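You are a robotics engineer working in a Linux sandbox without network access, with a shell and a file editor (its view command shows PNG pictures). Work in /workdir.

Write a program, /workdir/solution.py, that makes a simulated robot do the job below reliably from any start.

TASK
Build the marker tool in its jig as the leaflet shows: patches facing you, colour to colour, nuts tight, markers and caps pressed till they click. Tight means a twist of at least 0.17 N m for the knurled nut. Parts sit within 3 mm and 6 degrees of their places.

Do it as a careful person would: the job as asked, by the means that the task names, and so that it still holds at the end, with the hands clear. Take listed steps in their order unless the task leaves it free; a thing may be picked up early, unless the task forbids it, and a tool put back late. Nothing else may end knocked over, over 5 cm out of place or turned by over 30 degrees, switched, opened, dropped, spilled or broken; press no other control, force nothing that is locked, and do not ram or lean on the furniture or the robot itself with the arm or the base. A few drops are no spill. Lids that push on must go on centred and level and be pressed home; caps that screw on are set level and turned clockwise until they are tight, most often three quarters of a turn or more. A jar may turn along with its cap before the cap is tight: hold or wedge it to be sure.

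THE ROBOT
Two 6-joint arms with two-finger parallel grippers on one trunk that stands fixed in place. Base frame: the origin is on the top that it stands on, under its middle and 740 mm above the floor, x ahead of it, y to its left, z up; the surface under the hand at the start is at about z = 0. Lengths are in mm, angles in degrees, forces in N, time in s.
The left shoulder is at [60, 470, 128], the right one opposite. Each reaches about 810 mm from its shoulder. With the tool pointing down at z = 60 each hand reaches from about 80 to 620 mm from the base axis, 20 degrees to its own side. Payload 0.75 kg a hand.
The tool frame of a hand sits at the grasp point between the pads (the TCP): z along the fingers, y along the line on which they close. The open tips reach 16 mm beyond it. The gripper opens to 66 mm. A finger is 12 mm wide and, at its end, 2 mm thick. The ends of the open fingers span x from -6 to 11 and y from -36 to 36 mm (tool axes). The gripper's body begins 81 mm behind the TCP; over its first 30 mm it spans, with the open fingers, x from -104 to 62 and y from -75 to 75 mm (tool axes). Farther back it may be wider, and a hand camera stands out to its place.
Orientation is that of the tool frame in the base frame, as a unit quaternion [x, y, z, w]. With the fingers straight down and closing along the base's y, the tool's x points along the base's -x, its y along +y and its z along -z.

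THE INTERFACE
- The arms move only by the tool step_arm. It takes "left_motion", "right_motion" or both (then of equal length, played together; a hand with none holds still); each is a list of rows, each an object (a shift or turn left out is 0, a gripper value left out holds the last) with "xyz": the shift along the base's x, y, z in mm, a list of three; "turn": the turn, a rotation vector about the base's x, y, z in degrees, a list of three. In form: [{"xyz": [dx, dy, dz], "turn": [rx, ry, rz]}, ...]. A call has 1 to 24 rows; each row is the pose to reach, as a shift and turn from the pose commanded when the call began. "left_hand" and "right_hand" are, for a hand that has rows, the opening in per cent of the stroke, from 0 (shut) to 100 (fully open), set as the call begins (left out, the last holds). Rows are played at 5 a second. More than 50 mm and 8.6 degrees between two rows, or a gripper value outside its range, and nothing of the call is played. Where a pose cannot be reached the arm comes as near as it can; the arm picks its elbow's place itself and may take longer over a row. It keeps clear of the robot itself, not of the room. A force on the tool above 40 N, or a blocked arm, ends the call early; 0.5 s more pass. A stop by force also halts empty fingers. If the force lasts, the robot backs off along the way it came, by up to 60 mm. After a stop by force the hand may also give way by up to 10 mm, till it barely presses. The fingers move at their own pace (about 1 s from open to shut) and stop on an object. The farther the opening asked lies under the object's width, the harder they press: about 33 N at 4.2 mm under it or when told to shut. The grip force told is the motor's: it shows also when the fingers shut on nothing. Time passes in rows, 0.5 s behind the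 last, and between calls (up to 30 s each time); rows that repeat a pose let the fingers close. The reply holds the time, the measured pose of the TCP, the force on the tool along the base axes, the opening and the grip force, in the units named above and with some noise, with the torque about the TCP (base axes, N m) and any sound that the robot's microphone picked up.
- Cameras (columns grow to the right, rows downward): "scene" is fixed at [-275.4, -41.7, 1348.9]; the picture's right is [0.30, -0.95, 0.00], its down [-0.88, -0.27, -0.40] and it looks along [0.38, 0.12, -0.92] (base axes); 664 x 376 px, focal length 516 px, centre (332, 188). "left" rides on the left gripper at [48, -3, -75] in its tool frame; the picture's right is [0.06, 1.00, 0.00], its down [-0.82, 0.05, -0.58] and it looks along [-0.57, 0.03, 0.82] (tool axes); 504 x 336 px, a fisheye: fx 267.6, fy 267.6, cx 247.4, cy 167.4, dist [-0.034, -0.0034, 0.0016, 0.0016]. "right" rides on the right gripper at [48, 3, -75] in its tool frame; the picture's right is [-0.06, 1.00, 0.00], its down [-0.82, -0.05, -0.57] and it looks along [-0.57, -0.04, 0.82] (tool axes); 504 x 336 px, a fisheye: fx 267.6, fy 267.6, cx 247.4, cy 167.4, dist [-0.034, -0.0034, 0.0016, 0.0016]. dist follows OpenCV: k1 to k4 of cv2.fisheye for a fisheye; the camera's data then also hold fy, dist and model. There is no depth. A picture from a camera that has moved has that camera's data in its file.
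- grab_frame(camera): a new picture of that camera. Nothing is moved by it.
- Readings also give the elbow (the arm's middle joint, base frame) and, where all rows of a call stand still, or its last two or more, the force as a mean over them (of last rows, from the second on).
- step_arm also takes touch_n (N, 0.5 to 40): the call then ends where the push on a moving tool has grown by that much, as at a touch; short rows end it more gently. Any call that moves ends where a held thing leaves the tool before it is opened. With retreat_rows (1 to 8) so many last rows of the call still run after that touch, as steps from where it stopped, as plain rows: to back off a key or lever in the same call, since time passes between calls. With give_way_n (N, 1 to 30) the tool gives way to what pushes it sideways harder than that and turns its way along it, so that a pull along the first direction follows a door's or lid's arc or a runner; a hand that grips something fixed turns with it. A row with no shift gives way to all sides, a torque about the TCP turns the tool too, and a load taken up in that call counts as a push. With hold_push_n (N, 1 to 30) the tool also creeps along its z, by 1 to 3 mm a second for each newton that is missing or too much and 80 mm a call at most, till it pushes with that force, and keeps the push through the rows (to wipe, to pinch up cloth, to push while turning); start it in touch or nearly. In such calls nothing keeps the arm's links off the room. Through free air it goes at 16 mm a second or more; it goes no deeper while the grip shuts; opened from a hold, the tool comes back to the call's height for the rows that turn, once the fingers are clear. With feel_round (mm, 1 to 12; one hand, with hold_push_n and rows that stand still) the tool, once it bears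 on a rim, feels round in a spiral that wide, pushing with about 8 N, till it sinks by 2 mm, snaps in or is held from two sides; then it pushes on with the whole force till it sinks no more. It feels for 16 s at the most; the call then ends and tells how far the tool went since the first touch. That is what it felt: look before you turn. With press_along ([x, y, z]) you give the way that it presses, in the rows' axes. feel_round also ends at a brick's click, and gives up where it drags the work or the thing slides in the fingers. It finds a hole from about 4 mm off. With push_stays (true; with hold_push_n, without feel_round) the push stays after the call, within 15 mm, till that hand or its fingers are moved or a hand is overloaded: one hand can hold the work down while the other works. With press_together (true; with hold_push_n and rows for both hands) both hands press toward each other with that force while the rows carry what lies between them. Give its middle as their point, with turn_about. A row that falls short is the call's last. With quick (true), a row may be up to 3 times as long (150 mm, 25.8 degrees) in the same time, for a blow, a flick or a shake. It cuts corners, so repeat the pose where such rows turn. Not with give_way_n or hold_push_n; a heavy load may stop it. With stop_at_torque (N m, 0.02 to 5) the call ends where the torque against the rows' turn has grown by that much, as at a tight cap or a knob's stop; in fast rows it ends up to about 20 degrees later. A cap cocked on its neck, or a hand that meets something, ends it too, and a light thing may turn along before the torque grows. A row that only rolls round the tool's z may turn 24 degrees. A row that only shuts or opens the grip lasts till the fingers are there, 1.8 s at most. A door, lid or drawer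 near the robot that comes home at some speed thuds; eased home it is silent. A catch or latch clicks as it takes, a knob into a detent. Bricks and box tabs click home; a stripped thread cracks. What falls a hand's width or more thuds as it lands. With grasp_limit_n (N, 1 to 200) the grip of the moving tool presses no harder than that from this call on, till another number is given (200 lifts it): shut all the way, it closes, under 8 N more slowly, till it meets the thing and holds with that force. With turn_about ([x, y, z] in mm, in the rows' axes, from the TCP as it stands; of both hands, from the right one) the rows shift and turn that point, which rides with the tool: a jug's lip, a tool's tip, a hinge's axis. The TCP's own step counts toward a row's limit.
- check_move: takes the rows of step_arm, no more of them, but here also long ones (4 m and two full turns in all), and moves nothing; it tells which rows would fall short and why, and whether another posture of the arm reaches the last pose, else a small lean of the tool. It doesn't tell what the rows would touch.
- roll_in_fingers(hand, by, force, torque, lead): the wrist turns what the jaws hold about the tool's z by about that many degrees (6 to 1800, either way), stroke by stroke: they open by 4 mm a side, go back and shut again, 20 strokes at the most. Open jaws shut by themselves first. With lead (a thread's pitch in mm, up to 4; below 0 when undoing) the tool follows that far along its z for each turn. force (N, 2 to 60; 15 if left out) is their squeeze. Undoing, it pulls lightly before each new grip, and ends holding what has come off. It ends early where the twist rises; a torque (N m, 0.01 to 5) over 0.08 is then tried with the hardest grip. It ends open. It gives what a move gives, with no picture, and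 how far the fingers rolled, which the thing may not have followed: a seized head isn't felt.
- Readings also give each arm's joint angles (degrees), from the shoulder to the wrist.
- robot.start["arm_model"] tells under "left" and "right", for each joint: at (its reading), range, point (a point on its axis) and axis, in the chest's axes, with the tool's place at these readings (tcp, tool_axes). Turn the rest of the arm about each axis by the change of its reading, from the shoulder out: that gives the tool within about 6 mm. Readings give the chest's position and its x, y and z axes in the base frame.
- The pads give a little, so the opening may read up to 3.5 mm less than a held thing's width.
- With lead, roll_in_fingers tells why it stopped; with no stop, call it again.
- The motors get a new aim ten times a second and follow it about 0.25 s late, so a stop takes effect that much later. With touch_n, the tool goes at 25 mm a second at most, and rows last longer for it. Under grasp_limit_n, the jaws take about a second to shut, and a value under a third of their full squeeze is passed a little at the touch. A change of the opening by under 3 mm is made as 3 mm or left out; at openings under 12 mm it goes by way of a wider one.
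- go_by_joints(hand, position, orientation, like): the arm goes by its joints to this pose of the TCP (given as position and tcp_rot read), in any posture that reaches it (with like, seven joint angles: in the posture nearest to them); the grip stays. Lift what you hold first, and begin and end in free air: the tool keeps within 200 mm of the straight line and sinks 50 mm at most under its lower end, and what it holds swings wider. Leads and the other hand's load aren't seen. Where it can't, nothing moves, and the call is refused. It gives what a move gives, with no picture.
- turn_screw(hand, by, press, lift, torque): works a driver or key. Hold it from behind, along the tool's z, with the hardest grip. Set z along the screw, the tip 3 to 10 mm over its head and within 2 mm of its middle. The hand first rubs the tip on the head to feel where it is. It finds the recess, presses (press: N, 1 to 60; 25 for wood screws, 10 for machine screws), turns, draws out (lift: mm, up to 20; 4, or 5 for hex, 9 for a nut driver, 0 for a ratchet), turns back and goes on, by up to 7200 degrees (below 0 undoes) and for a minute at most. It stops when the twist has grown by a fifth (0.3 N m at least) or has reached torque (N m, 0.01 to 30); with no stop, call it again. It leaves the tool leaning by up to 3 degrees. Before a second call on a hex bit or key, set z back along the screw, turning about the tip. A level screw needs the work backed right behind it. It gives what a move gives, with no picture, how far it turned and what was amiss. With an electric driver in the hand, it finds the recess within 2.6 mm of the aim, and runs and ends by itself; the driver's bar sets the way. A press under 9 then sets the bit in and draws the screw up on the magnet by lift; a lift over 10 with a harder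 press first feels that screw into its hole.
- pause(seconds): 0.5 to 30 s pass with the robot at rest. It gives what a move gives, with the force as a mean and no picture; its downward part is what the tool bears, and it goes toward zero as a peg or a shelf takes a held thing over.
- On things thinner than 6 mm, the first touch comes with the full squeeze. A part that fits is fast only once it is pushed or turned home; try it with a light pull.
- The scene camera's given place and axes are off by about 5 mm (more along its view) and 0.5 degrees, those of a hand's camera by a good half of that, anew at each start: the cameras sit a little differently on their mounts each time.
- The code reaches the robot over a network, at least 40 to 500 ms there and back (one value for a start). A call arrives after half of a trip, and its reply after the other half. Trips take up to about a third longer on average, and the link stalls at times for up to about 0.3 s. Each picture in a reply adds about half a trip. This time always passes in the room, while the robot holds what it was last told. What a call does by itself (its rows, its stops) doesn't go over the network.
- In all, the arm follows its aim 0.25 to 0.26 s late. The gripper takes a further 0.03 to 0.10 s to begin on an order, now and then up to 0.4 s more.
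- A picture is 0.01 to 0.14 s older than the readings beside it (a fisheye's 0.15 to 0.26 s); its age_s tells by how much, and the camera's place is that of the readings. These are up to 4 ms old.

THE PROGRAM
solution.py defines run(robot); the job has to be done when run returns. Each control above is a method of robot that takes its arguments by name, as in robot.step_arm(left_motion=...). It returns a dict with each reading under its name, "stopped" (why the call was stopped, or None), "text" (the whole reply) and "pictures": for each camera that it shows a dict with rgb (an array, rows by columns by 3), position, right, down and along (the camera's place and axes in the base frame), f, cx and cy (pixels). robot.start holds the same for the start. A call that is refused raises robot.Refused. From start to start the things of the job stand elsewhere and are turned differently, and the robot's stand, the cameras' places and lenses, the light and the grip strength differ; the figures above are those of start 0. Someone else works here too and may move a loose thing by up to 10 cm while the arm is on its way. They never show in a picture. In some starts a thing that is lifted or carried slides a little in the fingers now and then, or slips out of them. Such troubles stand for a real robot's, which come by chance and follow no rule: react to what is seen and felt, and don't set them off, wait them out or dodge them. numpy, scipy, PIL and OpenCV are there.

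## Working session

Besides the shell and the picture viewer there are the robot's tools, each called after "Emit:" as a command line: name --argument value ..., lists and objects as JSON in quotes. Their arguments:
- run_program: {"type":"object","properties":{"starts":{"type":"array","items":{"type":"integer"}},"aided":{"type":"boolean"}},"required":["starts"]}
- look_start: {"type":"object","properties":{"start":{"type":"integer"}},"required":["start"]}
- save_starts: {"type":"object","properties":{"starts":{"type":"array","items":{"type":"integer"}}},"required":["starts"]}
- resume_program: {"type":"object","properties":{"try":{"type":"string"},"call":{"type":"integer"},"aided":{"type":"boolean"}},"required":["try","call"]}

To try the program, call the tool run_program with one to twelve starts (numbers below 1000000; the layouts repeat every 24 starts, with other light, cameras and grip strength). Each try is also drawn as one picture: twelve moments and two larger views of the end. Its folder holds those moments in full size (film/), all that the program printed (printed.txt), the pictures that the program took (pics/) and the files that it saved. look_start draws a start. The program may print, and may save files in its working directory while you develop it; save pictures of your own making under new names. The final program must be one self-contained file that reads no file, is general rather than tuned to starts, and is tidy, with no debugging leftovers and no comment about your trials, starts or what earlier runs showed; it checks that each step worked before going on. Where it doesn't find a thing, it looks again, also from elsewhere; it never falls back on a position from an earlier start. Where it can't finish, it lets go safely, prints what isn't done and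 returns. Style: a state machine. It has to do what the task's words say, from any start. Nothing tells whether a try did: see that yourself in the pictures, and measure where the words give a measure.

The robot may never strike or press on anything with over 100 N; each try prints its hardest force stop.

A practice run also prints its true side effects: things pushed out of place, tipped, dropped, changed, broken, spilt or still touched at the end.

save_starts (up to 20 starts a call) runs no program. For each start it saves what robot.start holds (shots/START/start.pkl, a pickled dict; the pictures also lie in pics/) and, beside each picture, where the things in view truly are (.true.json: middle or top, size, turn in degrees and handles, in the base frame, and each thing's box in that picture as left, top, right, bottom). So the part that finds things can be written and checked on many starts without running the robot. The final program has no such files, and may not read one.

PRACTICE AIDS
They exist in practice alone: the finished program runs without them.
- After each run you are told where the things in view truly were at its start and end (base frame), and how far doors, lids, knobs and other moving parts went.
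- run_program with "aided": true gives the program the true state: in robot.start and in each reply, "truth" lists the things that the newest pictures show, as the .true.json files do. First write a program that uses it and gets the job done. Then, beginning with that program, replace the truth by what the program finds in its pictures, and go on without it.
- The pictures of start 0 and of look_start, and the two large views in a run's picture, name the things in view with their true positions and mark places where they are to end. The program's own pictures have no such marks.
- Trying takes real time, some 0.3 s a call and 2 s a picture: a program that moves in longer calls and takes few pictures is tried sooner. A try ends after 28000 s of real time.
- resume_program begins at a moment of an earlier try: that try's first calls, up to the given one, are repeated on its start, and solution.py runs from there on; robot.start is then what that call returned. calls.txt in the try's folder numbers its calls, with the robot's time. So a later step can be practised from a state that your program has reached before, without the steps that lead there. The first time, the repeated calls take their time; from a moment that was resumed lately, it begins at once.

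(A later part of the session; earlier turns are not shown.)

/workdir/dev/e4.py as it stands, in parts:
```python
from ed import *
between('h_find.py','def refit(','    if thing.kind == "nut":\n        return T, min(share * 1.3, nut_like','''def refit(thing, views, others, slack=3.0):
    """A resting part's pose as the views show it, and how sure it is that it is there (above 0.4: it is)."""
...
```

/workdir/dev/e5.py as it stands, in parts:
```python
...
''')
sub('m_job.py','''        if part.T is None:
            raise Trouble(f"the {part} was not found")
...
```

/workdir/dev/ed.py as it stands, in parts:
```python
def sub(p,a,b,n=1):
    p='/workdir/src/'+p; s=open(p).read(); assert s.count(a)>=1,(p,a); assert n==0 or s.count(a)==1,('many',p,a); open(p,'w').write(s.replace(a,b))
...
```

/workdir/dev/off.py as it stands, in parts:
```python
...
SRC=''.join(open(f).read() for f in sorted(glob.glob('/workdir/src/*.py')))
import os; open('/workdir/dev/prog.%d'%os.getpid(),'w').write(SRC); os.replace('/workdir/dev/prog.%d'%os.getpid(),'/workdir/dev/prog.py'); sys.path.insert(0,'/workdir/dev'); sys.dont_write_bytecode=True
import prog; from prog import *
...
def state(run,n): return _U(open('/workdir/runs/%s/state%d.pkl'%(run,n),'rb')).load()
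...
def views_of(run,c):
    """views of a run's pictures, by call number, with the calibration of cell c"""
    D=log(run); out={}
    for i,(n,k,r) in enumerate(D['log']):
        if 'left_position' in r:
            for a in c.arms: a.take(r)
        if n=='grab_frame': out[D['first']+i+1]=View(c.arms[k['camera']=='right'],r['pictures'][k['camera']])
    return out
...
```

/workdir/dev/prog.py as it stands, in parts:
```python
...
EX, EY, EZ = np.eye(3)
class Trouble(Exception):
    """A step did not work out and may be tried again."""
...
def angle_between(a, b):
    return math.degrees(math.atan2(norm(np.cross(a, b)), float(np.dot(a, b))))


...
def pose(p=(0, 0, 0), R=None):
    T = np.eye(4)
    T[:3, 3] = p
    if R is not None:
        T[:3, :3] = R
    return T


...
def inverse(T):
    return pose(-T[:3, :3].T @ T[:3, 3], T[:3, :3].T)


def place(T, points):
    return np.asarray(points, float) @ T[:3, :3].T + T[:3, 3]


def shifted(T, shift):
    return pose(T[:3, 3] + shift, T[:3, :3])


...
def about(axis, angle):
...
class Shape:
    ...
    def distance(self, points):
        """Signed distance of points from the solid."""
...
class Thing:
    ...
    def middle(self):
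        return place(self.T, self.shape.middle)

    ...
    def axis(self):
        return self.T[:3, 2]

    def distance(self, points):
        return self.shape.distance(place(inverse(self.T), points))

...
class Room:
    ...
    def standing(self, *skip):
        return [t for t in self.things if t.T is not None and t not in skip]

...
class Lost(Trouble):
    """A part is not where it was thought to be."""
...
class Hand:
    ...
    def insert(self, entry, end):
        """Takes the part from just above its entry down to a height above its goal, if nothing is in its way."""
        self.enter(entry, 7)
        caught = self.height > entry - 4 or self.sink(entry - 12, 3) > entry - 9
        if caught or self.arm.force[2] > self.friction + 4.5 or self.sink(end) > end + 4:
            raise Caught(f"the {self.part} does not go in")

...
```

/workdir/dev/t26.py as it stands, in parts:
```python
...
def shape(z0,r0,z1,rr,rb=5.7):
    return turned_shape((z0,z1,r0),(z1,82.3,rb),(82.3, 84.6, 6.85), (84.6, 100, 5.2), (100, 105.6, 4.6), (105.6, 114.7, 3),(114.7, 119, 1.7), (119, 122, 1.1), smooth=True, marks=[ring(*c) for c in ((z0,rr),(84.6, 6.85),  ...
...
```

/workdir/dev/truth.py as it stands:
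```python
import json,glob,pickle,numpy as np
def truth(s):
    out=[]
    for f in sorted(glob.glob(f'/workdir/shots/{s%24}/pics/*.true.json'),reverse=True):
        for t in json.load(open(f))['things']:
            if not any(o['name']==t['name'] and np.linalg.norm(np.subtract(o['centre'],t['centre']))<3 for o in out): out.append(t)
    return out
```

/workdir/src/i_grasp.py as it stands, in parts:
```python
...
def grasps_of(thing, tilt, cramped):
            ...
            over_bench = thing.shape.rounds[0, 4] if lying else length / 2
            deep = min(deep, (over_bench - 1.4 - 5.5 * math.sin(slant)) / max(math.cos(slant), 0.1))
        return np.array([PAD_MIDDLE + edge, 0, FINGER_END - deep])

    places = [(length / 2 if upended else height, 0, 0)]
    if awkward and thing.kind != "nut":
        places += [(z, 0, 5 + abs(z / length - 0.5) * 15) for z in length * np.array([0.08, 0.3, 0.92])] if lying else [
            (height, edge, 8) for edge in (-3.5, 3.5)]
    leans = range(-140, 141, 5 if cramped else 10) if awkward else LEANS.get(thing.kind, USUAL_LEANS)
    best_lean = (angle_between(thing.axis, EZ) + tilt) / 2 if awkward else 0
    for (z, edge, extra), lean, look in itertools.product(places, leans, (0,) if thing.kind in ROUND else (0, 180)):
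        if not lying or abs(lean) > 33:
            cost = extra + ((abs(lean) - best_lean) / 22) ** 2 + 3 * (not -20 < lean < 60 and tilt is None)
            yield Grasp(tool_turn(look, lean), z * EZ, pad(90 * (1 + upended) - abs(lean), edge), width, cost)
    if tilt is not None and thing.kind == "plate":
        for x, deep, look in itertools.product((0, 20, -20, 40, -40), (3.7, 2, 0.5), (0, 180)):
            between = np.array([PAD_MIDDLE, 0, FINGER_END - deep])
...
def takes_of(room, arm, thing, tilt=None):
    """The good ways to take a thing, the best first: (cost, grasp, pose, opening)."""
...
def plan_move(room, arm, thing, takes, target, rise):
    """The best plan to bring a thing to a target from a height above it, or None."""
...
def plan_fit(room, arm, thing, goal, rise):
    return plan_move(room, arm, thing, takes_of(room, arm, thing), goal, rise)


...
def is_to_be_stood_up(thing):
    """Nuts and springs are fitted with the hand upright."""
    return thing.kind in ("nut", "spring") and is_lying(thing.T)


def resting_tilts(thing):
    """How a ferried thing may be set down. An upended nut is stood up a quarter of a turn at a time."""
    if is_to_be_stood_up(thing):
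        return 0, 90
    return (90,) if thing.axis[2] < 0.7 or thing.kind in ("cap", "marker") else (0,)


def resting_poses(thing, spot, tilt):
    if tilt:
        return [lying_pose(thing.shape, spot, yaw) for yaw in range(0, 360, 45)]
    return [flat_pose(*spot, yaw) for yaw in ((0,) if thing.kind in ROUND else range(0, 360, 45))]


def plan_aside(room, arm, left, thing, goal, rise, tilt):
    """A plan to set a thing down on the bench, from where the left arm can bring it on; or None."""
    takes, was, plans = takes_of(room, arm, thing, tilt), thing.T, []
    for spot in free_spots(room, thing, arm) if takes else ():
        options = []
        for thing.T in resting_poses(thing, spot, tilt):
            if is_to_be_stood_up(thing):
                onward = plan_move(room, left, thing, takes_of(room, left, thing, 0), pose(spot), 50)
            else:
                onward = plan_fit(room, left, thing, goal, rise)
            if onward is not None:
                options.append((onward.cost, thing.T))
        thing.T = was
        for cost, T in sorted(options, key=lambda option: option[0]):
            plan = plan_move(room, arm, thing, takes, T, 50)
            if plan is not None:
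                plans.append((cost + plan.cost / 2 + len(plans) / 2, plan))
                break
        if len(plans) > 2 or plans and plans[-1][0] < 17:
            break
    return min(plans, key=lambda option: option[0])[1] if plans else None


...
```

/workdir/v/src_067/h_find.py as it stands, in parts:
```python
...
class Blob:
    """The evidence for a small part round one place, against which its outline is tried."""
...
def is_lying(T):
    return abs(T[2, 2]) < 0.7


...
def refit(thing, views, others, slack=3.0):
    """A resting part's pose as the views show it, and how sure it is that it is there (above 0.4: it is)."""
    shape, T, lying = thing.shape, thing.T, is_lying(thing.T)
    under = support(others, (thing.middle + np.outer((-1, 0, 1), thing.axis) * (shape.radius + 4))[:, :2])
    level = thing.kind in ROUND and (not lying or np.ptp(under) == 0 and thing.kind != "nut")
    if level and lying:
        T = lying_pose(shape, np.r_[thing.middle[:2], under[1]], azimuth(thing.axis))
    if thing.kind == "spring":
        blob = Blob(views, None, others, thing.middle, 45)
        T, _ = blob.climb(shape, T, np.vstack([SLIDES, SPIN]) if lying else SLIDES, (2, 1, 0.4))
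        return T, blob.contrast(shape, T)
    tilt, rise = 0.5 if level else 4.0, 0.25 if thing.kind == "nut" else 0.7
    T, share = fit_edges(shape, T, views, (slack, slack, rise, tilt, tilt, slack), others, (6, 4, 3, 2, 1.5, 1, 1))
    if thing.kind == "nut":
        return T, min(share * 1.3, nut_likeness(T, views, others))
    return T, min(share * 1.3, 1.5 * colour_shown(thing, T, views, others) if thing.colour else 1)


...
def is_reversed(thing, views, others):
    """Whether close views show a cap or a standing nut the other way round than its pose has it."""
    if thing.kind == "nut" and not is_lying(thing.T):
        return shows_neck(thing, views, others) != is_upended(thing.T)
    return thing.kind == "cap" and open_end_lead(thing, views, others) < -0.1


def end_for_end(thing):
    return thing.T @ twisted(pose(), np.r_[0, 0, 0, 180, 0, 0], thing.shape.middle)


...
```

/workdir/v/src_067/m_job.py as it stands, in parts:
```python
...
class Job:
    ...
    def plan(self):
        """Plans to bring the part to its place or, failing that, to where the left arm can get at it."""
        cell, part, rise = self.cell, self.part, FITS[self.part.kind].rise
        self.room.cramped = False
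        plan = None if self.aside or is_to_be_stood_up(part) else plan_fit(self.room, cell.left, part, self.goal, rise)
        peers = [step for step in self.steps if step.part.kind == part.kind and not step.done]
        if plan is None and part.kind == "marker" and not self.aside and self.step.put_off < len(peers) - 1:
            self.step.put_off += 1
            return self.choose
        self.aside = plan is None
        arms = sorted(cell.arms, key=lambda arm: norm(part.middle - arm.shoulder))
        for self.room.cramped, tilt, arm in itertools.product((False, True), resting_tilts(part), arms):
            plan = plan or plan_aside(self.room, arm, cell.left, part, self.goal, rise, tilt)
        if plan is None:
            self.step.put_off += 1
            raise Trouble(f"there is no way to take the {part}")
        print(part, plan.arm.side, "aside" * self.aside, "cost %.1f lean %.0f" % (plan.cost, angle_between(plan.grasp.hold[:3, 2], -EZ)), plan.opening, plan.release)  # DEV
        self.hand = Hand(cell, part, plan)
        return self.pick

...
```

View /workdir/v/a.png

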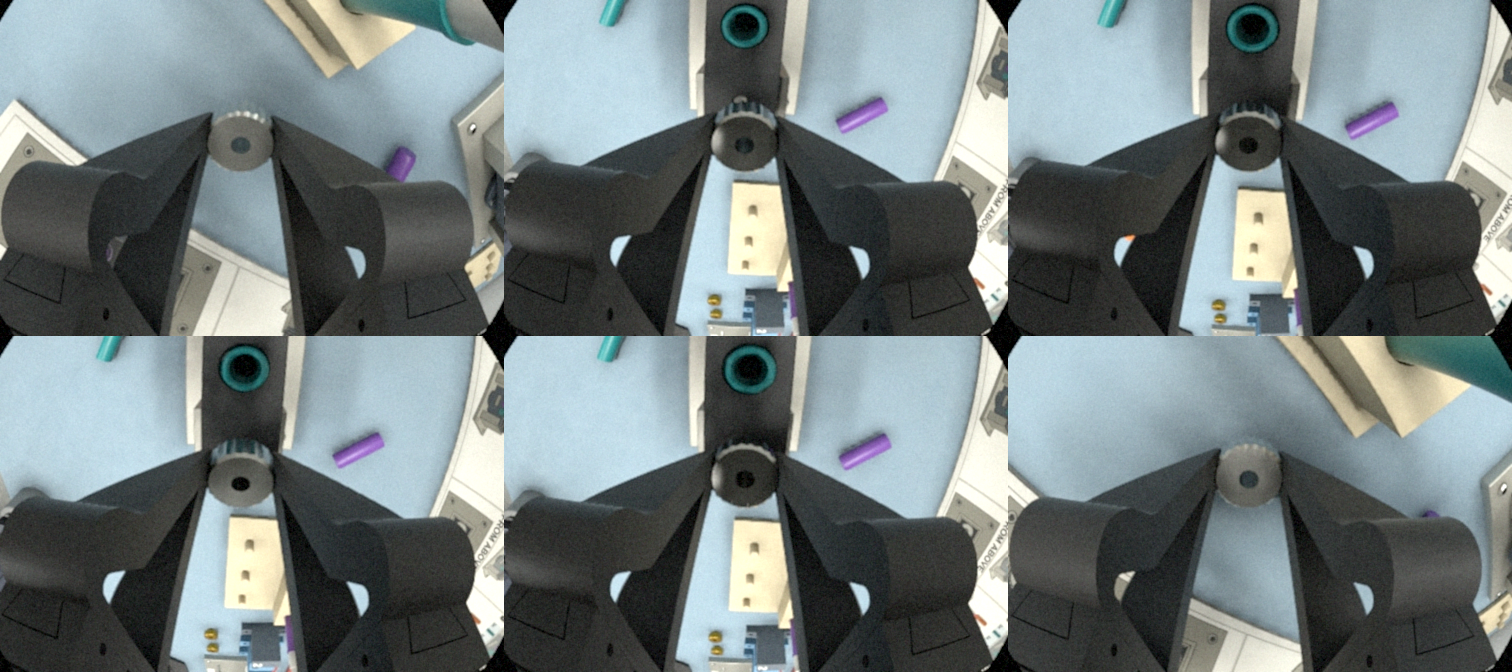

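```bash
cd /workdir && python3 - <<'E'
import sys; sys.path.insert(0,'/workdir/dev')
from ed import *
sub('h_find.py','''    if thing.kind == "spring":
        blob = Blob(views, None''','''    if thing.kind == "nut" and not lying:
        T = shifted(T, max(under[1] - 1 + shape.middle[2] - thing.middle[2], 0) * EZ)
    if thing.kind == "spring":
        blob = Blob(views, None''')
sub('i_grasp.py','leans = range(-140, 141, 5 if cramped else 10) if awkward','most = 180 if upended else 140\n    leans = range(-most, most + 1, 5 if cramped else 10) if awkward')
sub('i_grasp.py','''    if is_to_be_stood_up(thing):
        return 0, 90
''','''    if is_to_be_stood_up(thing):
        return (0, 90) if is_lying(thing.T) else (90, 180)
''')
sub('i_grasp.py','''    return thing.kind in ("nut", "spring") and is_lying(thing.T)
''','''    return thing.kind in ("nut", "spring") and thing.axis[2] < 0.7
''')
sub('i_grasp.py','''def resting_poses(thing, spot, tilt):
    if tilt:
''','''def resting_poses(thing, spot, tilt):
    if tilt == 180:
        return [pose(spot + 2 * thing.shape.middle, about(0, 180))]
    if tilt:
''')
sub('i_grasp.py','''                onward = plan_move(room, left, thing, takes_of(room, left, thing, 0), pose(spot), 50)
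''','''                onward = plan_move(room, left, thing, takes_of(room, left, thing, tilt - 90), resting_poses(thing, spot, tilt - 90)[0], 50)
''')
sub('m_job.py','raise Trouble(f"there is no way to take','raise Lost(f"there is no way to take')
E
cat > /tmp/t12.py <<'E'
import sys,re; sys.path.insert(0,'/workdir/dev')
from off import *
J=state('067_start269',483); c=J.cell; p=J.part
V=views_of('067_start269',c)
p.T=end_for_end(p); print(p.middle)
p.T,sure=refit(p,[V[481]],c.room.standing(p)); print(p.middle,sure,is_reversed(p,[V[481]],c.room.standing(p))); p.T=end_for_end(p); c.room.shunned=[]
for k in range(5):
    t=time.time(); J.aside=False
    try: J.plan()
    except Trouble as e: print(e,'%.0fs'%(time.time()-t)); break
    pl=J.hand.plan
    tool=pl.source@inverse(pl.grasp.hold); tool2=pl.target@inverse(pl.grasp.hold)
    print('    pick slant %.0f put lean %.0f'%(angle_between(tool[:3,2],-EZ),angle_between(tool2[:3,2],-EZ)),'pt',pl.grasp.point,place(pl.grasp.hold,pl.grasp.point),pl.target[:3,3],pl.target[:3,2],'%.0fs'%(time.time()-t))
    p.T=pl.target
    if not J.aside: break
E
python3 /tmp/t12.py
```

```text
[443.71 -67.41   4.02]
[442.22 -68.17   6.8 ] 0.5641452467927812 True
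there is no way to take the nut 101s
```

```bash
cd /workdir && cat > /tmp/t13.py <<'E'
import sys,re; sys.path.insert(0,'/workdir/dev')
from off import *
J=state('067_start269',483); c=J.cell; p=J.part
V=views_of('067_start269',c)
p.T=end_for_end(p)
p.T,sure=refit(p,[V[481]],c.room.standing(p)); up=p.T; p.T=end_for_end(p); c.room.shunned=[]
print([ (t.kind,t.distance(p.middle[None])) for t in c.room.things if t.kind=='leaflet'])
for name,T,tilts in (('up',up,(0,)),('down',p.T,(90,180))):
  p.T=T
  for c.room.cramped in (False,True):
    for tilt in tilts:
      for arm in c.arms:
        t=time.time(); tk=takes_of(c.room,arm,p,tilt); print(name,c.room.cramped,tilt,arm.side,[('%.0f'%x[0],'%.0f'%angle_between(x[1].hold[:3,2],-EZ),x[3]) for x in tk[:6]],'%.0fs'%(time.time()-t))
E
python3 /tmp/t13.py
```

```text
[('leaflet', array([9.47]))]
up False 0 left [] 1s
up False 0 right [] 2s
up True 0 left [] 1s
up True 0 right [('10', '10', 43.2)] 3s
down False 90 left [] 1s
down False 90 right [] 2s
down False 180 left [] 1s
down False 180 right [] 2s
down True 90 left [] 1s
down True 90 right [('14', '170', 43.2)] 3s
down True 180 left [] 1s
down True 180 right [('12', '170', 43.2)] 3s
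```

```bash
cd /workdir && python3 - <<'E'
import sys; sys.path.insert(0,'/workdir/dev')
from ed import *
sub('i_grasp.py','''            if is_to_be_stood_up(thing):
                onward = plan_move(room, left, thing, takes_of(room, left, thing, tilt - 90), resting_poses(thing, spot, tilt - 90)[0], 50)
            else:
                onward = plan_fit(room, left, thing, goal, rise)
''','''            onward = plan_turn(room, left, thing, spot, tilt - 90) if is_to_be_stood_up(thing) else plan_fit(
                room, left, thing, goal, rise)
''')
sub('i_grasp.py','''def plan_aside(''','''def plan_turn(room, arm, thing, spot, tilt):
    """A plan to set a thing down on a spot at a tilt, or None."""
    takes = takes_of(room, arm, thing, tilt)
    return next(filter(None, (plan_move(room, arm, thing, takes, T, 50) for T in resting_poses(thing, spot, tilt))), None)


def plan_aside(''')
E
python3 /tmp/t12.py
```

```text
[443.71 -67.41   4.02]
[442.22 -68.17   6.8 ] 0.5641452467927812 True
nut right aside cost 13.8 lean 170 43.2 43.2
    pick slant 10 put lean 10 pt [0. 0. 8.] [ 2.7 -0.  11. ] [140. -40.  16.] [ 0. -0. -1.] 87s
nut right aside cost 9.9 lean 130 43.2 43.2
    pick slant 50 put lean 40 pt [0. 0. 8.] [ 2.7  -0.   12.29] [174.34 -65.66  11.8 ] [0.71 0.71 0.  ] 18s
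nut right aside cost 8.3 lean 50 43.2 43.2
    pick slant 40 put lean 50 pt [ 0.  0. 11.] [ 2.7 -0.  11. ] [140. -40.   0.] [0. 0. 1.] 1s
nut left  cost 4.0 lean 0 43.2 43.2
    pick slant 0 put lean 0 pt [ 0.  0. 11.] [ 2.7 -0.  11. ] [220.05  97.53 100.  ] [0. 0. 1.] 0s
```

```bash
cd /workdir; ls; wc -l src/*.py; cat dev/final.py; cat dev/build.py; cat dev/x12.py; cat dev/harness.py
```

```text
dev
pics
runs
shots
solution.py
src
start0
v
   216 src/a_core.py
   198 src/b_arm.py
   189 src/c_view.py
   134 src/d_shapes.py
   116 src/e_fit.py
    54 src/f_parts.py
   153 src/g_room.py
   513 src/h_find.py
   236 src/i_grasp.py
   181 src/k_cell.py
   297 src/l_hands.py
   302 src/m_job.py
  2589 total
import glob,re
src=''.join(open(f).read() for f in sorted(glob.glob('/workdir/src/*.py')))
out=''.join(l for l in src.splitlines(True) if not l.rstrip().endswith('# DEV'))
open('/workdir/solution.py','w').write(out); compile(out,'s','exec'); print(len(out.splitlines()),'lines')
import sys,glob
src=''.join(open(f).read() for f in sorted(glob.glob('/workdir/src/*.py')))
extra=''.join(open('/workdir/dev/'+f).read() for f in sys.argv[1:])
open('/workdir/solution.py','w').write(src+'\n'+extra+open('/workdir/dev/harness.py').read())
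compile(open('/workdir/solution.py').read(),'s','exec')
_LIMIT=3300
def _STOP(job,where=None): return False
def run(robot):
    job=Job(robot); robot.cell=job.cell; job.run()


# ---- development harness
import pickle as _pk, time as _tm, threading as _th, os as _os, sys as _sys, faulthandler as _fh, traceback as _tb, io as _io
np.set_printoptions(suppress=True,precision=2,linewidth=170)
class _Rec:
    def __init__(s,robot):
        s._r=robot; s.start=robot.start; s.Refused=robot.Refused; s.log=[]; s.truth=robot.start.get('truth'); s.first=0; s.cell=None; s.time=0
    def __getattr__(s,name):
        if name.startswith('_'): raise AttributeError(name)
        def f(**k):
            r=getattr(s._r,name)(**k); s.truth=r.get('truth',s.truth); s.time=r.get('time_s',s.time); d=dict(r)
            if s.cell is not None: d['_arms']=[dict(aim_q=a.aim_q.copy(),fix=a.fix.copy(),hold=a.hold,load=str(a.load)) for a in s.cell.arms]
            s.log.append((name,k,d)); return r
        return f
    def save(s):
        _pk.dump(dict(start=s.start,log=s.log,first=s.first),open('log.pkl','wb'))
class _P(_pk.Pickler):
    def persistent_id(s,o):
        if isinstance(o,_Rec): return 'robot'
        if isinstance(o,Shape):
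            for k,v in SHAPES.items():
                if v is o: return 'shape:'+k
        if isinstance(o,dict) and any(isinstance(k,tuple) or k in('open','chroma') for k in o) and all(isinstance(v,(np.ndarray,tuple)) for v in o.values()): return 'cache'
        if isinstance(o,type) and o.__module__==Thing.__module__: return 'class:'+o.__name__
class _U(_pk.Unpickler):
    def persistent_load(s,k):
        return s.robot if k=='robot' else {} if k=='cache' else SHAPES[k[6:]] if k.startswith('shape:') else globals()[k[6:]]
def _keep(R,obj,note=''):
    n=R.first+len(R.log); _P(open('state%d.pkl'%n,'wb')).dump(obj); print('[%d t=%.0f] %s'%(n,R.time,note))
def _restore(R,run,n):
    u=_U(open('/workdir/runs/%s/state%d.pkl'%(run,n),'rb')); u.robot=R; R.first=n; o=u.load()
    c=o[0] if isinstance(o,tuple) else getattr(o,'cell',o); R.cell=c
    for a in c.arms:
        a.astray=bool(np.any(a.astray)); was=a.read[:3,3]; a.take(R.start)
        if norm(was-a.read[:3,3])>3: print('REPLAY DIVERGED',a.side,was,a.read[:3,3]); a.forget_aim()
    return o
_run0=run
def run(robot):
    R=_Rec(robot); t0=_tm.time()
    def dog():
        _tm.sleep(_LIMIT); print('WATCHDOG'); _sys.stdout.flush(); _fh.dump_traceback(); R.save(); _os._exit(3)
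    _th.Thread(target=dog,daemon=True).start()
    try: _run0(R)
    except Exception: print(_tb.format_exc()[-1500:])
    finally:
        R.save(); print('real %.0f s cpu %.0f s'%(_tm.time()-t0,_tm.process_time()))
```

```bash
cd /workdir/dev; timeout 500 python3 dry.py 9 21 2>&1 | tail -40
```

```text
9 0 39s spring[210, 297, 10] l>aside c26 l50; nut[283, 119, 8] l>aside c8 l30; teal cap[331, 51, 8] l>aside c4 l90; purple cap[483, -212, 8] r>aside c5 l80; purple cap[160, -20, 7] l c16 l55; orange cap[122, -114, 8] r>aside c4 l90
21 0 60s spring[154, 188, 10] l>aside(end) c7 l90; spring[360, 200, 10] l>aside c6 l40; teal cap[264, -194, 8] r>aside c7 l90; teal cap[180, -20, 7] l c16 l55; purple cap[98, 190, 8] l>aside c4 l90; orange cap[362, 37, 8] l>aside c4 l90
```

```bash
cd /workdir/src; cat a_core.py b_arm.py
```

```text
import collections
import copy
import itertools
import math

import cv2
import numpy as np
from scipy.optimize import minimize
from scipy.spatial.transform import Rotation

cv2.setNumThreads(1)

# ------------------------------------------------------------------ geometry
# Lengths are in mm and angles in degrees; a pose is a 4 x 4 matrix.

EX, EY, EZ = np.eye(3)


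class Trouble(Exception):
    """A step did not work out and may be tried again."""


def unit(v):
    v = np.asarray(v, float)
    return v / (np.linalg.norm(v, axis=-1, keepdims=True) + 1e-12)


def norm(v):
    return float(np.linalg.norm(v))


def wrap(angle, period=360.0):
    return (angle + period / 2) % period - period / 2


def heading(angle):
    return np.array([math.cos(math.radians(angle)), math.sin(math.radians(angle)), 0.0])


def azimuth(v):
    return math.degrees(math.atan2(v[1], v[0]))


def angle_between(a, b):
    return math.degrees(math.atan2(norm(np.cross(a, b)), float(np.dot(a, b))))


def turn(vector):
    """Rotation matrix of a rotation vector."""
    return cv2.Rodrigues(np.radians(np.asarray(vector, float)))[0]


def turn_of(R):
    """Rotation vector of a rotation matrix."""
    return Rotation.from_matrix(R).as_rotvec(degrees=True)


def turn_onto(a, b):
    """The least rotation that takes direction a to direction b."""
    axis = np.cross(a, b)
    if norm(axis) < 1e-9:
        axis = np.cross(a, EX if abs(a[0]) < 0.9 else EY)
    return turn(unit(axis) * angle_between(a, b))


def pose(p=(0, 0, 0), R=None):
    T = np.eye(4)
    T[:3, 3] = p
    if R is not None:
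        T[:3, :3] = R
    return T


def flat_pose(x, y, z=0.0, yaw=0.0):
    return pose((x, y, z), turn(EZ * yaw))


def inverse(T):
    return pose(-T[:3, :3].T @ T[:3, 3], T[:3, :3].T)


def place(T, points):
    return np.asarray(points, float) @ T[:3, :3].T + T[:3, 3]


def shifted(T, shift):
    return pose(T[:3, 3] + shift, T[:3, :3])


def twisted(T, twist, about=None):
    """T shifted by twist[:3] and turned by twist[3:] about a point."""
    about = T[:3, 3] if about is None else about
    R = turn(twist[3:])
    return pose(about + R @ (T[:3, 3] - about) + twist[:3], R @ T[:3, :3])


def twist_between(A, B):
    return np.r_[B[:3, 3] - A[:3, 3], turn_of(B[:3, :3] @ A[:3, :3].T)]


def yaw_of(T):
    return azimuth(T[:3, 0])


def tool_turn(look, lean=0.0, toward=None):
    """Fingers down with the camera looking along a heading, then leant toward a heading."""
    toward = look if toward is None else toward
    down = np.c_[-heading(look), heading(look + 90), -EZ]
    return turn(-lean * heading(toward + 90)) @ down


# ---------------------------------------------------------------- kinematics

UPPER_ARM = np.array([60.0, 0.0, 300.0])
FOREARM, HAND = 300.0, 200.0
TOOL_AXES = np.array([[0, 0, 1.0], [0, 1, 0], [-1, 0, 0]])
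JOINT_RANGE = np.array([[-175, 175], [-104, 70], [18, 178], [-175, 175], [-105, 126], [-175, 175.0]])


def about(axis, angle):
    c, s = math.cos(math.radians(angle)), math.sin(math.radians(angle))
    if axis == 0:
        return np.array([[1, 0, 0], [0, c, -s], [0, s, c]])
    if axis == 1:
        return np.array([[c, 0, s], [0, 1, 0], [-s, 0, c]])
    return np.array([[c, -s, 0], [s, c, 0], [0, 0, 1]])


class Linkage:
    """An arm's nominal kinematics, and the corrections that make them true.

    The corrections are six joint offsets, a shift and a turn of the camera on
    its mount (tool axes) and a shift of the arm's base.
    """

    def __init__(self, side):
        self.sign = -1.0 if side == "left" else 1.0
        self.shoulder = np.array([60.0, -470.0 * self.sign, 127.8])
        along = np.array([0, 0, 1.0]) @ about(1, 35.0)
        self.mount = pose((48.0, 3.0 * self.sign, -75.0),
                          about(2, 3.5 * self.sign) @ np.c_[EY, np.cross(along, EY), along])
        self.fix = np.zeros(15)

    def chain(self, q):
        """The tool's pose, and a point on each joint's axis with its direction."""
        g = self.sign
        R1 = about(2, g * q[0])
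        R2 = R1 @ about(1, q[1])
        R3 = R2 @ about(1, q[2] - 90)
        R4 = R3 @ about(0, g * q[3])
        R5 = R4 @ about(1, q[4])
        R6 = R5 @ about(0, g * q[5])
        elbow = self.shoulder + R2 @ UPPER_ARM
        wrist = elbow + R3[:, 0] * FOREARM
        points = np.array([self.shoulder, self.shoulder, elbow, wrist, wrist, wrist])
        axes = np.array([g * EZ, R1[:, 1], R1[:, 1], g * R3[:, 0], R4[:, 1], g * R5[:, 0]])
        return pose(wrist + R6[:, 0] * HAND, R6 @ TOOL_AXES), points, axes

    def nominal(self, q):
        return self.chain(q)[0]

    def jacobian(self, q, point):
        """Shift of a point and turn of the tool for a degree of each joint."""
        _, points, axes = self.chain(q)
        return np.vstack([np.radians(np.cross(axes, point - points)).T, axes.T])

    def refine(self, q, T):
        """The joint angles next to q that give the nominal pose T."""
        for _ in range(2):
            now = self.nominal(q)
            J = self.jacobian(q, now[:3, 3])
            q = q + np.linalg.solve(J.T @ J + 1e-3 * np.eye(6), J.T @ twist_between(now, T))
        return q

    def tool(self, q):
        return shifted(self.nominal(q + self.fix[:6]), self.fix[12:])

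    def true_mount(self):
        return twisted(self.mount, self.fix[6:12])

    def camera(self, q):
        return self.tool(q) @ self.true_mount()

    def camera_jacobian(self, q):
        """Twist of the camera about its own place for each correction."""
        tool = self.tool(q)
        J = np.zeros((6, 15))
        J[:, :6] = self.jacobian(q + self.fix[:6], (tool @ self.true_mount())[:3, 3] - self.fix[12:])
        J[:3, 6:9] = J[3:, 9:12] = tool[:3, :3]
        J[:3, 12:] = np.eye(3)
        return J

    def solutions(self, T, margin=3.0):
        """All joint readings within range at which the tool truly has the pose T."""
        g, upper = self.sign, norm(UPPER_ARM)
        w = T[:3, 3] - self.fix[12:] - T[:3, 2] * HAND - self.shoulder
        d, flat = norm(w), math.hypot(w[0], w[1])
        if not 40 < d < upper + FOREARM - 0.5:
            return []
        crook = math.degrees(math.atan2(UPPER_ARM[0], UPPER_ARM[2]))
        rise = math.atan2(w[2], flat) + math.acos((upper ** 2 + d * d - FOREARM ** 2) / (2 * upper * d))
        q2 = 90 - math.degrees(rise) - crook
        q3 = 180 + crook - math.degrees(math.acos((upper ** 2 + FOREARM ** 2 - d * d) / (2 * upper * FOREARM)))
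        M = (about(2, azimuth(w)) @ about(1, q2 + q3 - 90)).T @ T[:3, :3] @ TOOL_AXES.T
        q5 = math.degrees(math.acos(min(1.0, max(-1.0, M[0, 0]))))
        q4, q6 = azimuth((-M[2, 0], M[1, 0])), azimuth((M[0, 2], M[0, 1]))
        found = []
        for a, b, c in ((q4, q5, q6), (q4 + 180, -q5, q6 + 180)):
            q = np.array([g * azimuth(w), q2, q3, wrap(g * a), b, wrap(g * c)]) - self.fix[:6]
            if np.all(q > JOINT_RANGE[:, 0] + margin) and np.all(q < JOINT_RANGE[:, 1] - margin):
                found.append(q)
        return found

    def solve(self, T, near, margin=1.0):
        found = self.solutions(T, margin)
        return min(found, key=lambda q: norm(q - near)) if found else None


# -------------------------------------------------------------------- motion

# How far each joint trails its aim: an offset, its sag for 100 mm of its load's lever, its friction, and
# the friction's growth with that lever. The values are refined as the arm moves.
LAG = np.array([[0, 0, 0.17, 0], [0.1, -0.36, 0.22, 0.21], [0.1, -0.18, 0.2, 0.09],
                [0, 0, 0.12, 0], [-0.05, -0.15, 0.22, 0], [0, 0, 0.2, 0]])
LAG_SPREAD = np.array([[0.1, 0, 0.08, 0], [0.15, 0.15, 0.1, 0.08], [0.15, 0.07, 0.1, 0.04],
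                       [0.1, 0.2, 0.07, 0], [0.1, 0.2, 0.08, 0.1], [0.1, 0, 0.08, 0]])
GIVE = np.array([0.3, 0.3, 0.13, 0.3, 0.15, 3.5])  # degrees for each N m
BEARING = 13.0  # N upward, more than the joints' friction feigns
SCATTER = 0.08  # degrees by which a joint that is driven is apt to miss


def least_step(J, miss):
    """The joint step that best takes away a miss. It drives few joints, since each that is driven scatters."""
    options = []
    for driven in itertools.product((0, 1), repeat=6):
        A = J * driven
        step = np.linalg.solve(A.T @ A + 1e-4 * np.eye(6), A.T @ miss)
        options.append((norm(miss - A @ step) ** 2 + norm(SCATTER * A) ** 2, step))
    return min(options, key=lambda option: option[0])[1]


class Arm(Linkage):
    """Moves one arm in true coordinates, making up for its joints' friction."""

    def __init__(self, cell, side):
        super().__init__(side)
        self.cell, self.side = cell, side
        self.lag_model, self.lag_doubt = LAG.copy(), np.array([np.diag(spread ** 2) for spread in LAG_SPREAD])
        self.way = np.zeros(6)
        self.reading_bias, self.cast = [], np.zeros(2, np.float32)
        self.q = self.width = self.force = self.torque = self.read = None
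        self.take(cell.robot.start)
        self.aim = self.aim_q = self.astray = None
        self.forget_aim()
        self.opening, self.load, self.hold = 100.0, None, None

    def take(self, reply):
        get = lambda name: reply[f"{self.side}_{name}"]
        self.read = pose(get("position"), Rotation.from_quat(get("tcp_rot")).as_matrix())
        self.q = self.refine(np.delete(np.array(get("joint angles"), float), 2), self.read)
        self.width = get("width")
        self.force = np.array(reply.get(f"{self.side}_mean force", get("force")))
        self.torque = np.array(get("ft_torque"))

    @property
    def T(self):
        return self.tool(self.q)

    def forget_aim(self):
        """After a stop or a push the robot aims somewhere near the pose that it measures."""
        self.aim, self.aim_q, self.astray = self.read, self.q.copy(), True

    def renew_aim(self):
        """Gives the robot a known aim again, where the arm stands in free air."""
        q = self.q + self.lag(self.q, 0)
        T = self.nominal(q)
        try:
            reply = self.cell.call("go_by_joints", hand=self.side, position=T[:3, 3].tolist(),
                                   orientation=Rotation.from_matrix(T[:3, :3]).as_quat().tolist(),
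                                   like=np.insert(q, 2, 0).tolist())
        except self.cell.robot.Refused:
            return
        if reply["stopped"]:
            self.forget_aim()
        else:
            self.aim, self.aim_q, self.astray = T, q, False

    def rows(self, poses):
        twists = [twist_between(self.aim, T) for T in poses]
        return [{"xyz": t[:3].tolist(), "turn": t[3:].tolist()} for t in twists]

    def play(self, aims, width=None, **options):
        """Commands joint aims as they are, row by row. Returns the last reply."""
        if width is not None:
            self.opening = float(np.clip(width / 0.66, 0, 100))
            options[f"{self.side}_hand"] = self.opening
        reply = None
        for first in range(0, len(aims), 24):
            part = aims[first:first + 24]
            poses = [self.nominal(q) for q in part]
            reply = self.cell.call("step_arm", **{f"{self.side}_motion": self.rows(poses)}, **options)
            if reply["stopped"] or "out of reach" in reply["text"]:
                self.forget_aim()
                reply["stopped"] = reply["stopped"] or "out of reach"
                break
            self.aim, self.aim_q = poses[-1], part[-1]
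        return reply

    def subdivide(self, aims, speed):
        """Joint aims with rows put in so that no step is longer than speed allows."""
        out, last = [], self.aim_q
        for q in aims:
            fine = [self.nominal(last + (q - last) * t) for t in np.linspace(0, 1, 5)]
            steps = [twist_between(a, b) for a, b in zip(fine, fine[1:])]
            need = 4 * max(max(norm(s[:3]) / speed, norm(s[3:]) / 7.6) for s in steps)
            count = max(1, math.ceil(max(need, np.abs(q - last).max() / 12)))
            out += [last + (q - last) * (i + 1) / count for i in range(count)]
            last = q
        return out

    def lag_terms(self, q, way):
        T, points, axes = self.chain(q)
        masses = ((points[2], 0.2 * (np.arange(6) < 2)), (points[3], 0.2), (points[3] + 100 * T[:3, 2], 0.6))
        lever = sum(share * (np.cross(EZ, at - points) * axes).sum(1) for at, share in masses) / 100
        return np.c_[np.ones(6), lever, way * np.ones(6), way * np.abs(lever)]

    def lag(self, q, way):
        """How far the aims lie from joints that turn up (1) or down (-1), or rest free of friction (0)."""
        return (self.lag_terms(q, way) * self.lag_model).sum(1)

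    def lead(self, path):
        """The aims that bring the joints along a path in spite of their friction."""
        aims, last = [], self.q
        for q in path:
            moving = np.abs(q - last) > 0.04
            self.way = np.where(moving, np.sign(q - last), self.way)
            last = np.where(moving, q, last)
            aims.append(last + self.lag(q, self.way * moving))
        return aims

    def follow(self, path, speed=42.0, rest=1, free=True):
        """Goes through joint readings. In free air it learns how far the joints trail."""
        before = self.q if len(path) < 2 else path[-2]
        aims = self.subdivide(self.lead(path), speed)
        reply = self.play(aims + aims[-1:] * rest)
        if not free:
            return
        if reply["stopped"]:
            raise Trouble(f"the {self.side} arm was stopped: {reply['stopped']}")
        if rest and norm(self.miss(self.tool(path[-1]))) > 30:
            self.forget_aim()
            raise Trouble(f"the {self.side} arm did not get where it was sent")
        if self.astray:
            self.renew_aim()
        elif rest:
            self.learn(np.abs(path[-1] - before) > 0.08)

    def learn(self, driven):
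        """Takes note of how far the joints that were driven now trail."""
        terms, surprise = self.lag_terms(self.q, self.way), self.aim_q - self.q - self.lag(self.q, self.way)
        for j in np.flatnonzero(driven):
            doubt = self.lag_doubt[j]
            doubt[0, 0] += 0.04 ** 2 + 0.1 * min(max(abs(surprise[j]) - 0.3, 0), 0.5) ** 2
            gain = doubt @ terms[j] / (terms[j] @ doubt @ terms[j] + 0.15 ** 2)
            self.lag_model[j] += gain * np.clip(surprise[j], -0.8, 0.8)
            doubt -= np.outer(gain, terms[j] @ doubt)

    def line(self, T, start=None, step=20.0):
        """Joint readings along the straight line to T, or None where there are none."""
        q = self.q if start is None else start
        first = self.tool(q)
        twist = twist_between(first, T)
        count = max(1, math.ceil(max(norm(twist[:3]) / step, norm(twist[3:]) / 6)))
        path = []
        for i in range(count):
            new = self.solve(twisted(first, twist * (i + 1) / count), q)
            if new is None or np.abs(new - q).max() > 45:
                return None
            path.append(new)
            q = new
        return path

    def move(self, T, speed=30.0, **options):
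        path = self.line(T, step=0.8 * speed)
        if path is None:
            raise Trouble(f"the {self.side} arm has no straight way")
        self.follow(path, speed + 14, **options)

    def miss(self, T, point=(0, 0, 0)):
        """How far a point of the tool is from where it would be with the tool at T."""
        return place(T, point) - place(self.T, point)

    def settle(self, T, point=(0, 0, 0), side=0.5, height=1.0, tries=6, yaw=1.5):
        """Corrects the pose until the tool's point is within the given bounds, or rises off what it bears on."""
        bounds = np.array([side, side, height, 1.2, 1.2, yaw])
        for _ in range(tries):
            if self.force[2] > BEARING:
                T = shifted(T, (height + 0.3 - self.miss(T, point)[2]) * EZ)
            miss = np.r_[self.miss(T, point), twist_between(self.T, T)[3:]] / bounds
            if max(norm(miss[:2]), *np.abs(miss[2:])) < 1:
                return
            self.follow([self.q + least_step(self.jacobian(self.q, place(self.read, point)) / bounds[:, None], miss)])

    def swing(self, point, rise):
        """The joint step that raises a point of the tool by the shoulder alone."""
        return rise / self.jacobian(self.q, place(self.read, point))[2, 1] * (np.arange(6) == 1)

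    def bend(self, force, point):
        """How far the joints' aims have to lie beyond a touch for the tool to press with a force at a point."""
        return GIVE * (np.degrees(self.jacobian(self.q, point)[:3]).T @ force) / 1000

    def grip(self, width, rows=1, **options):
        """Works the fingers with the joints aimed at the middle of their friction, where they don't creep."""
        self.play([self.q + self.lag(self.q, 0)] * rows, width, **options)
```

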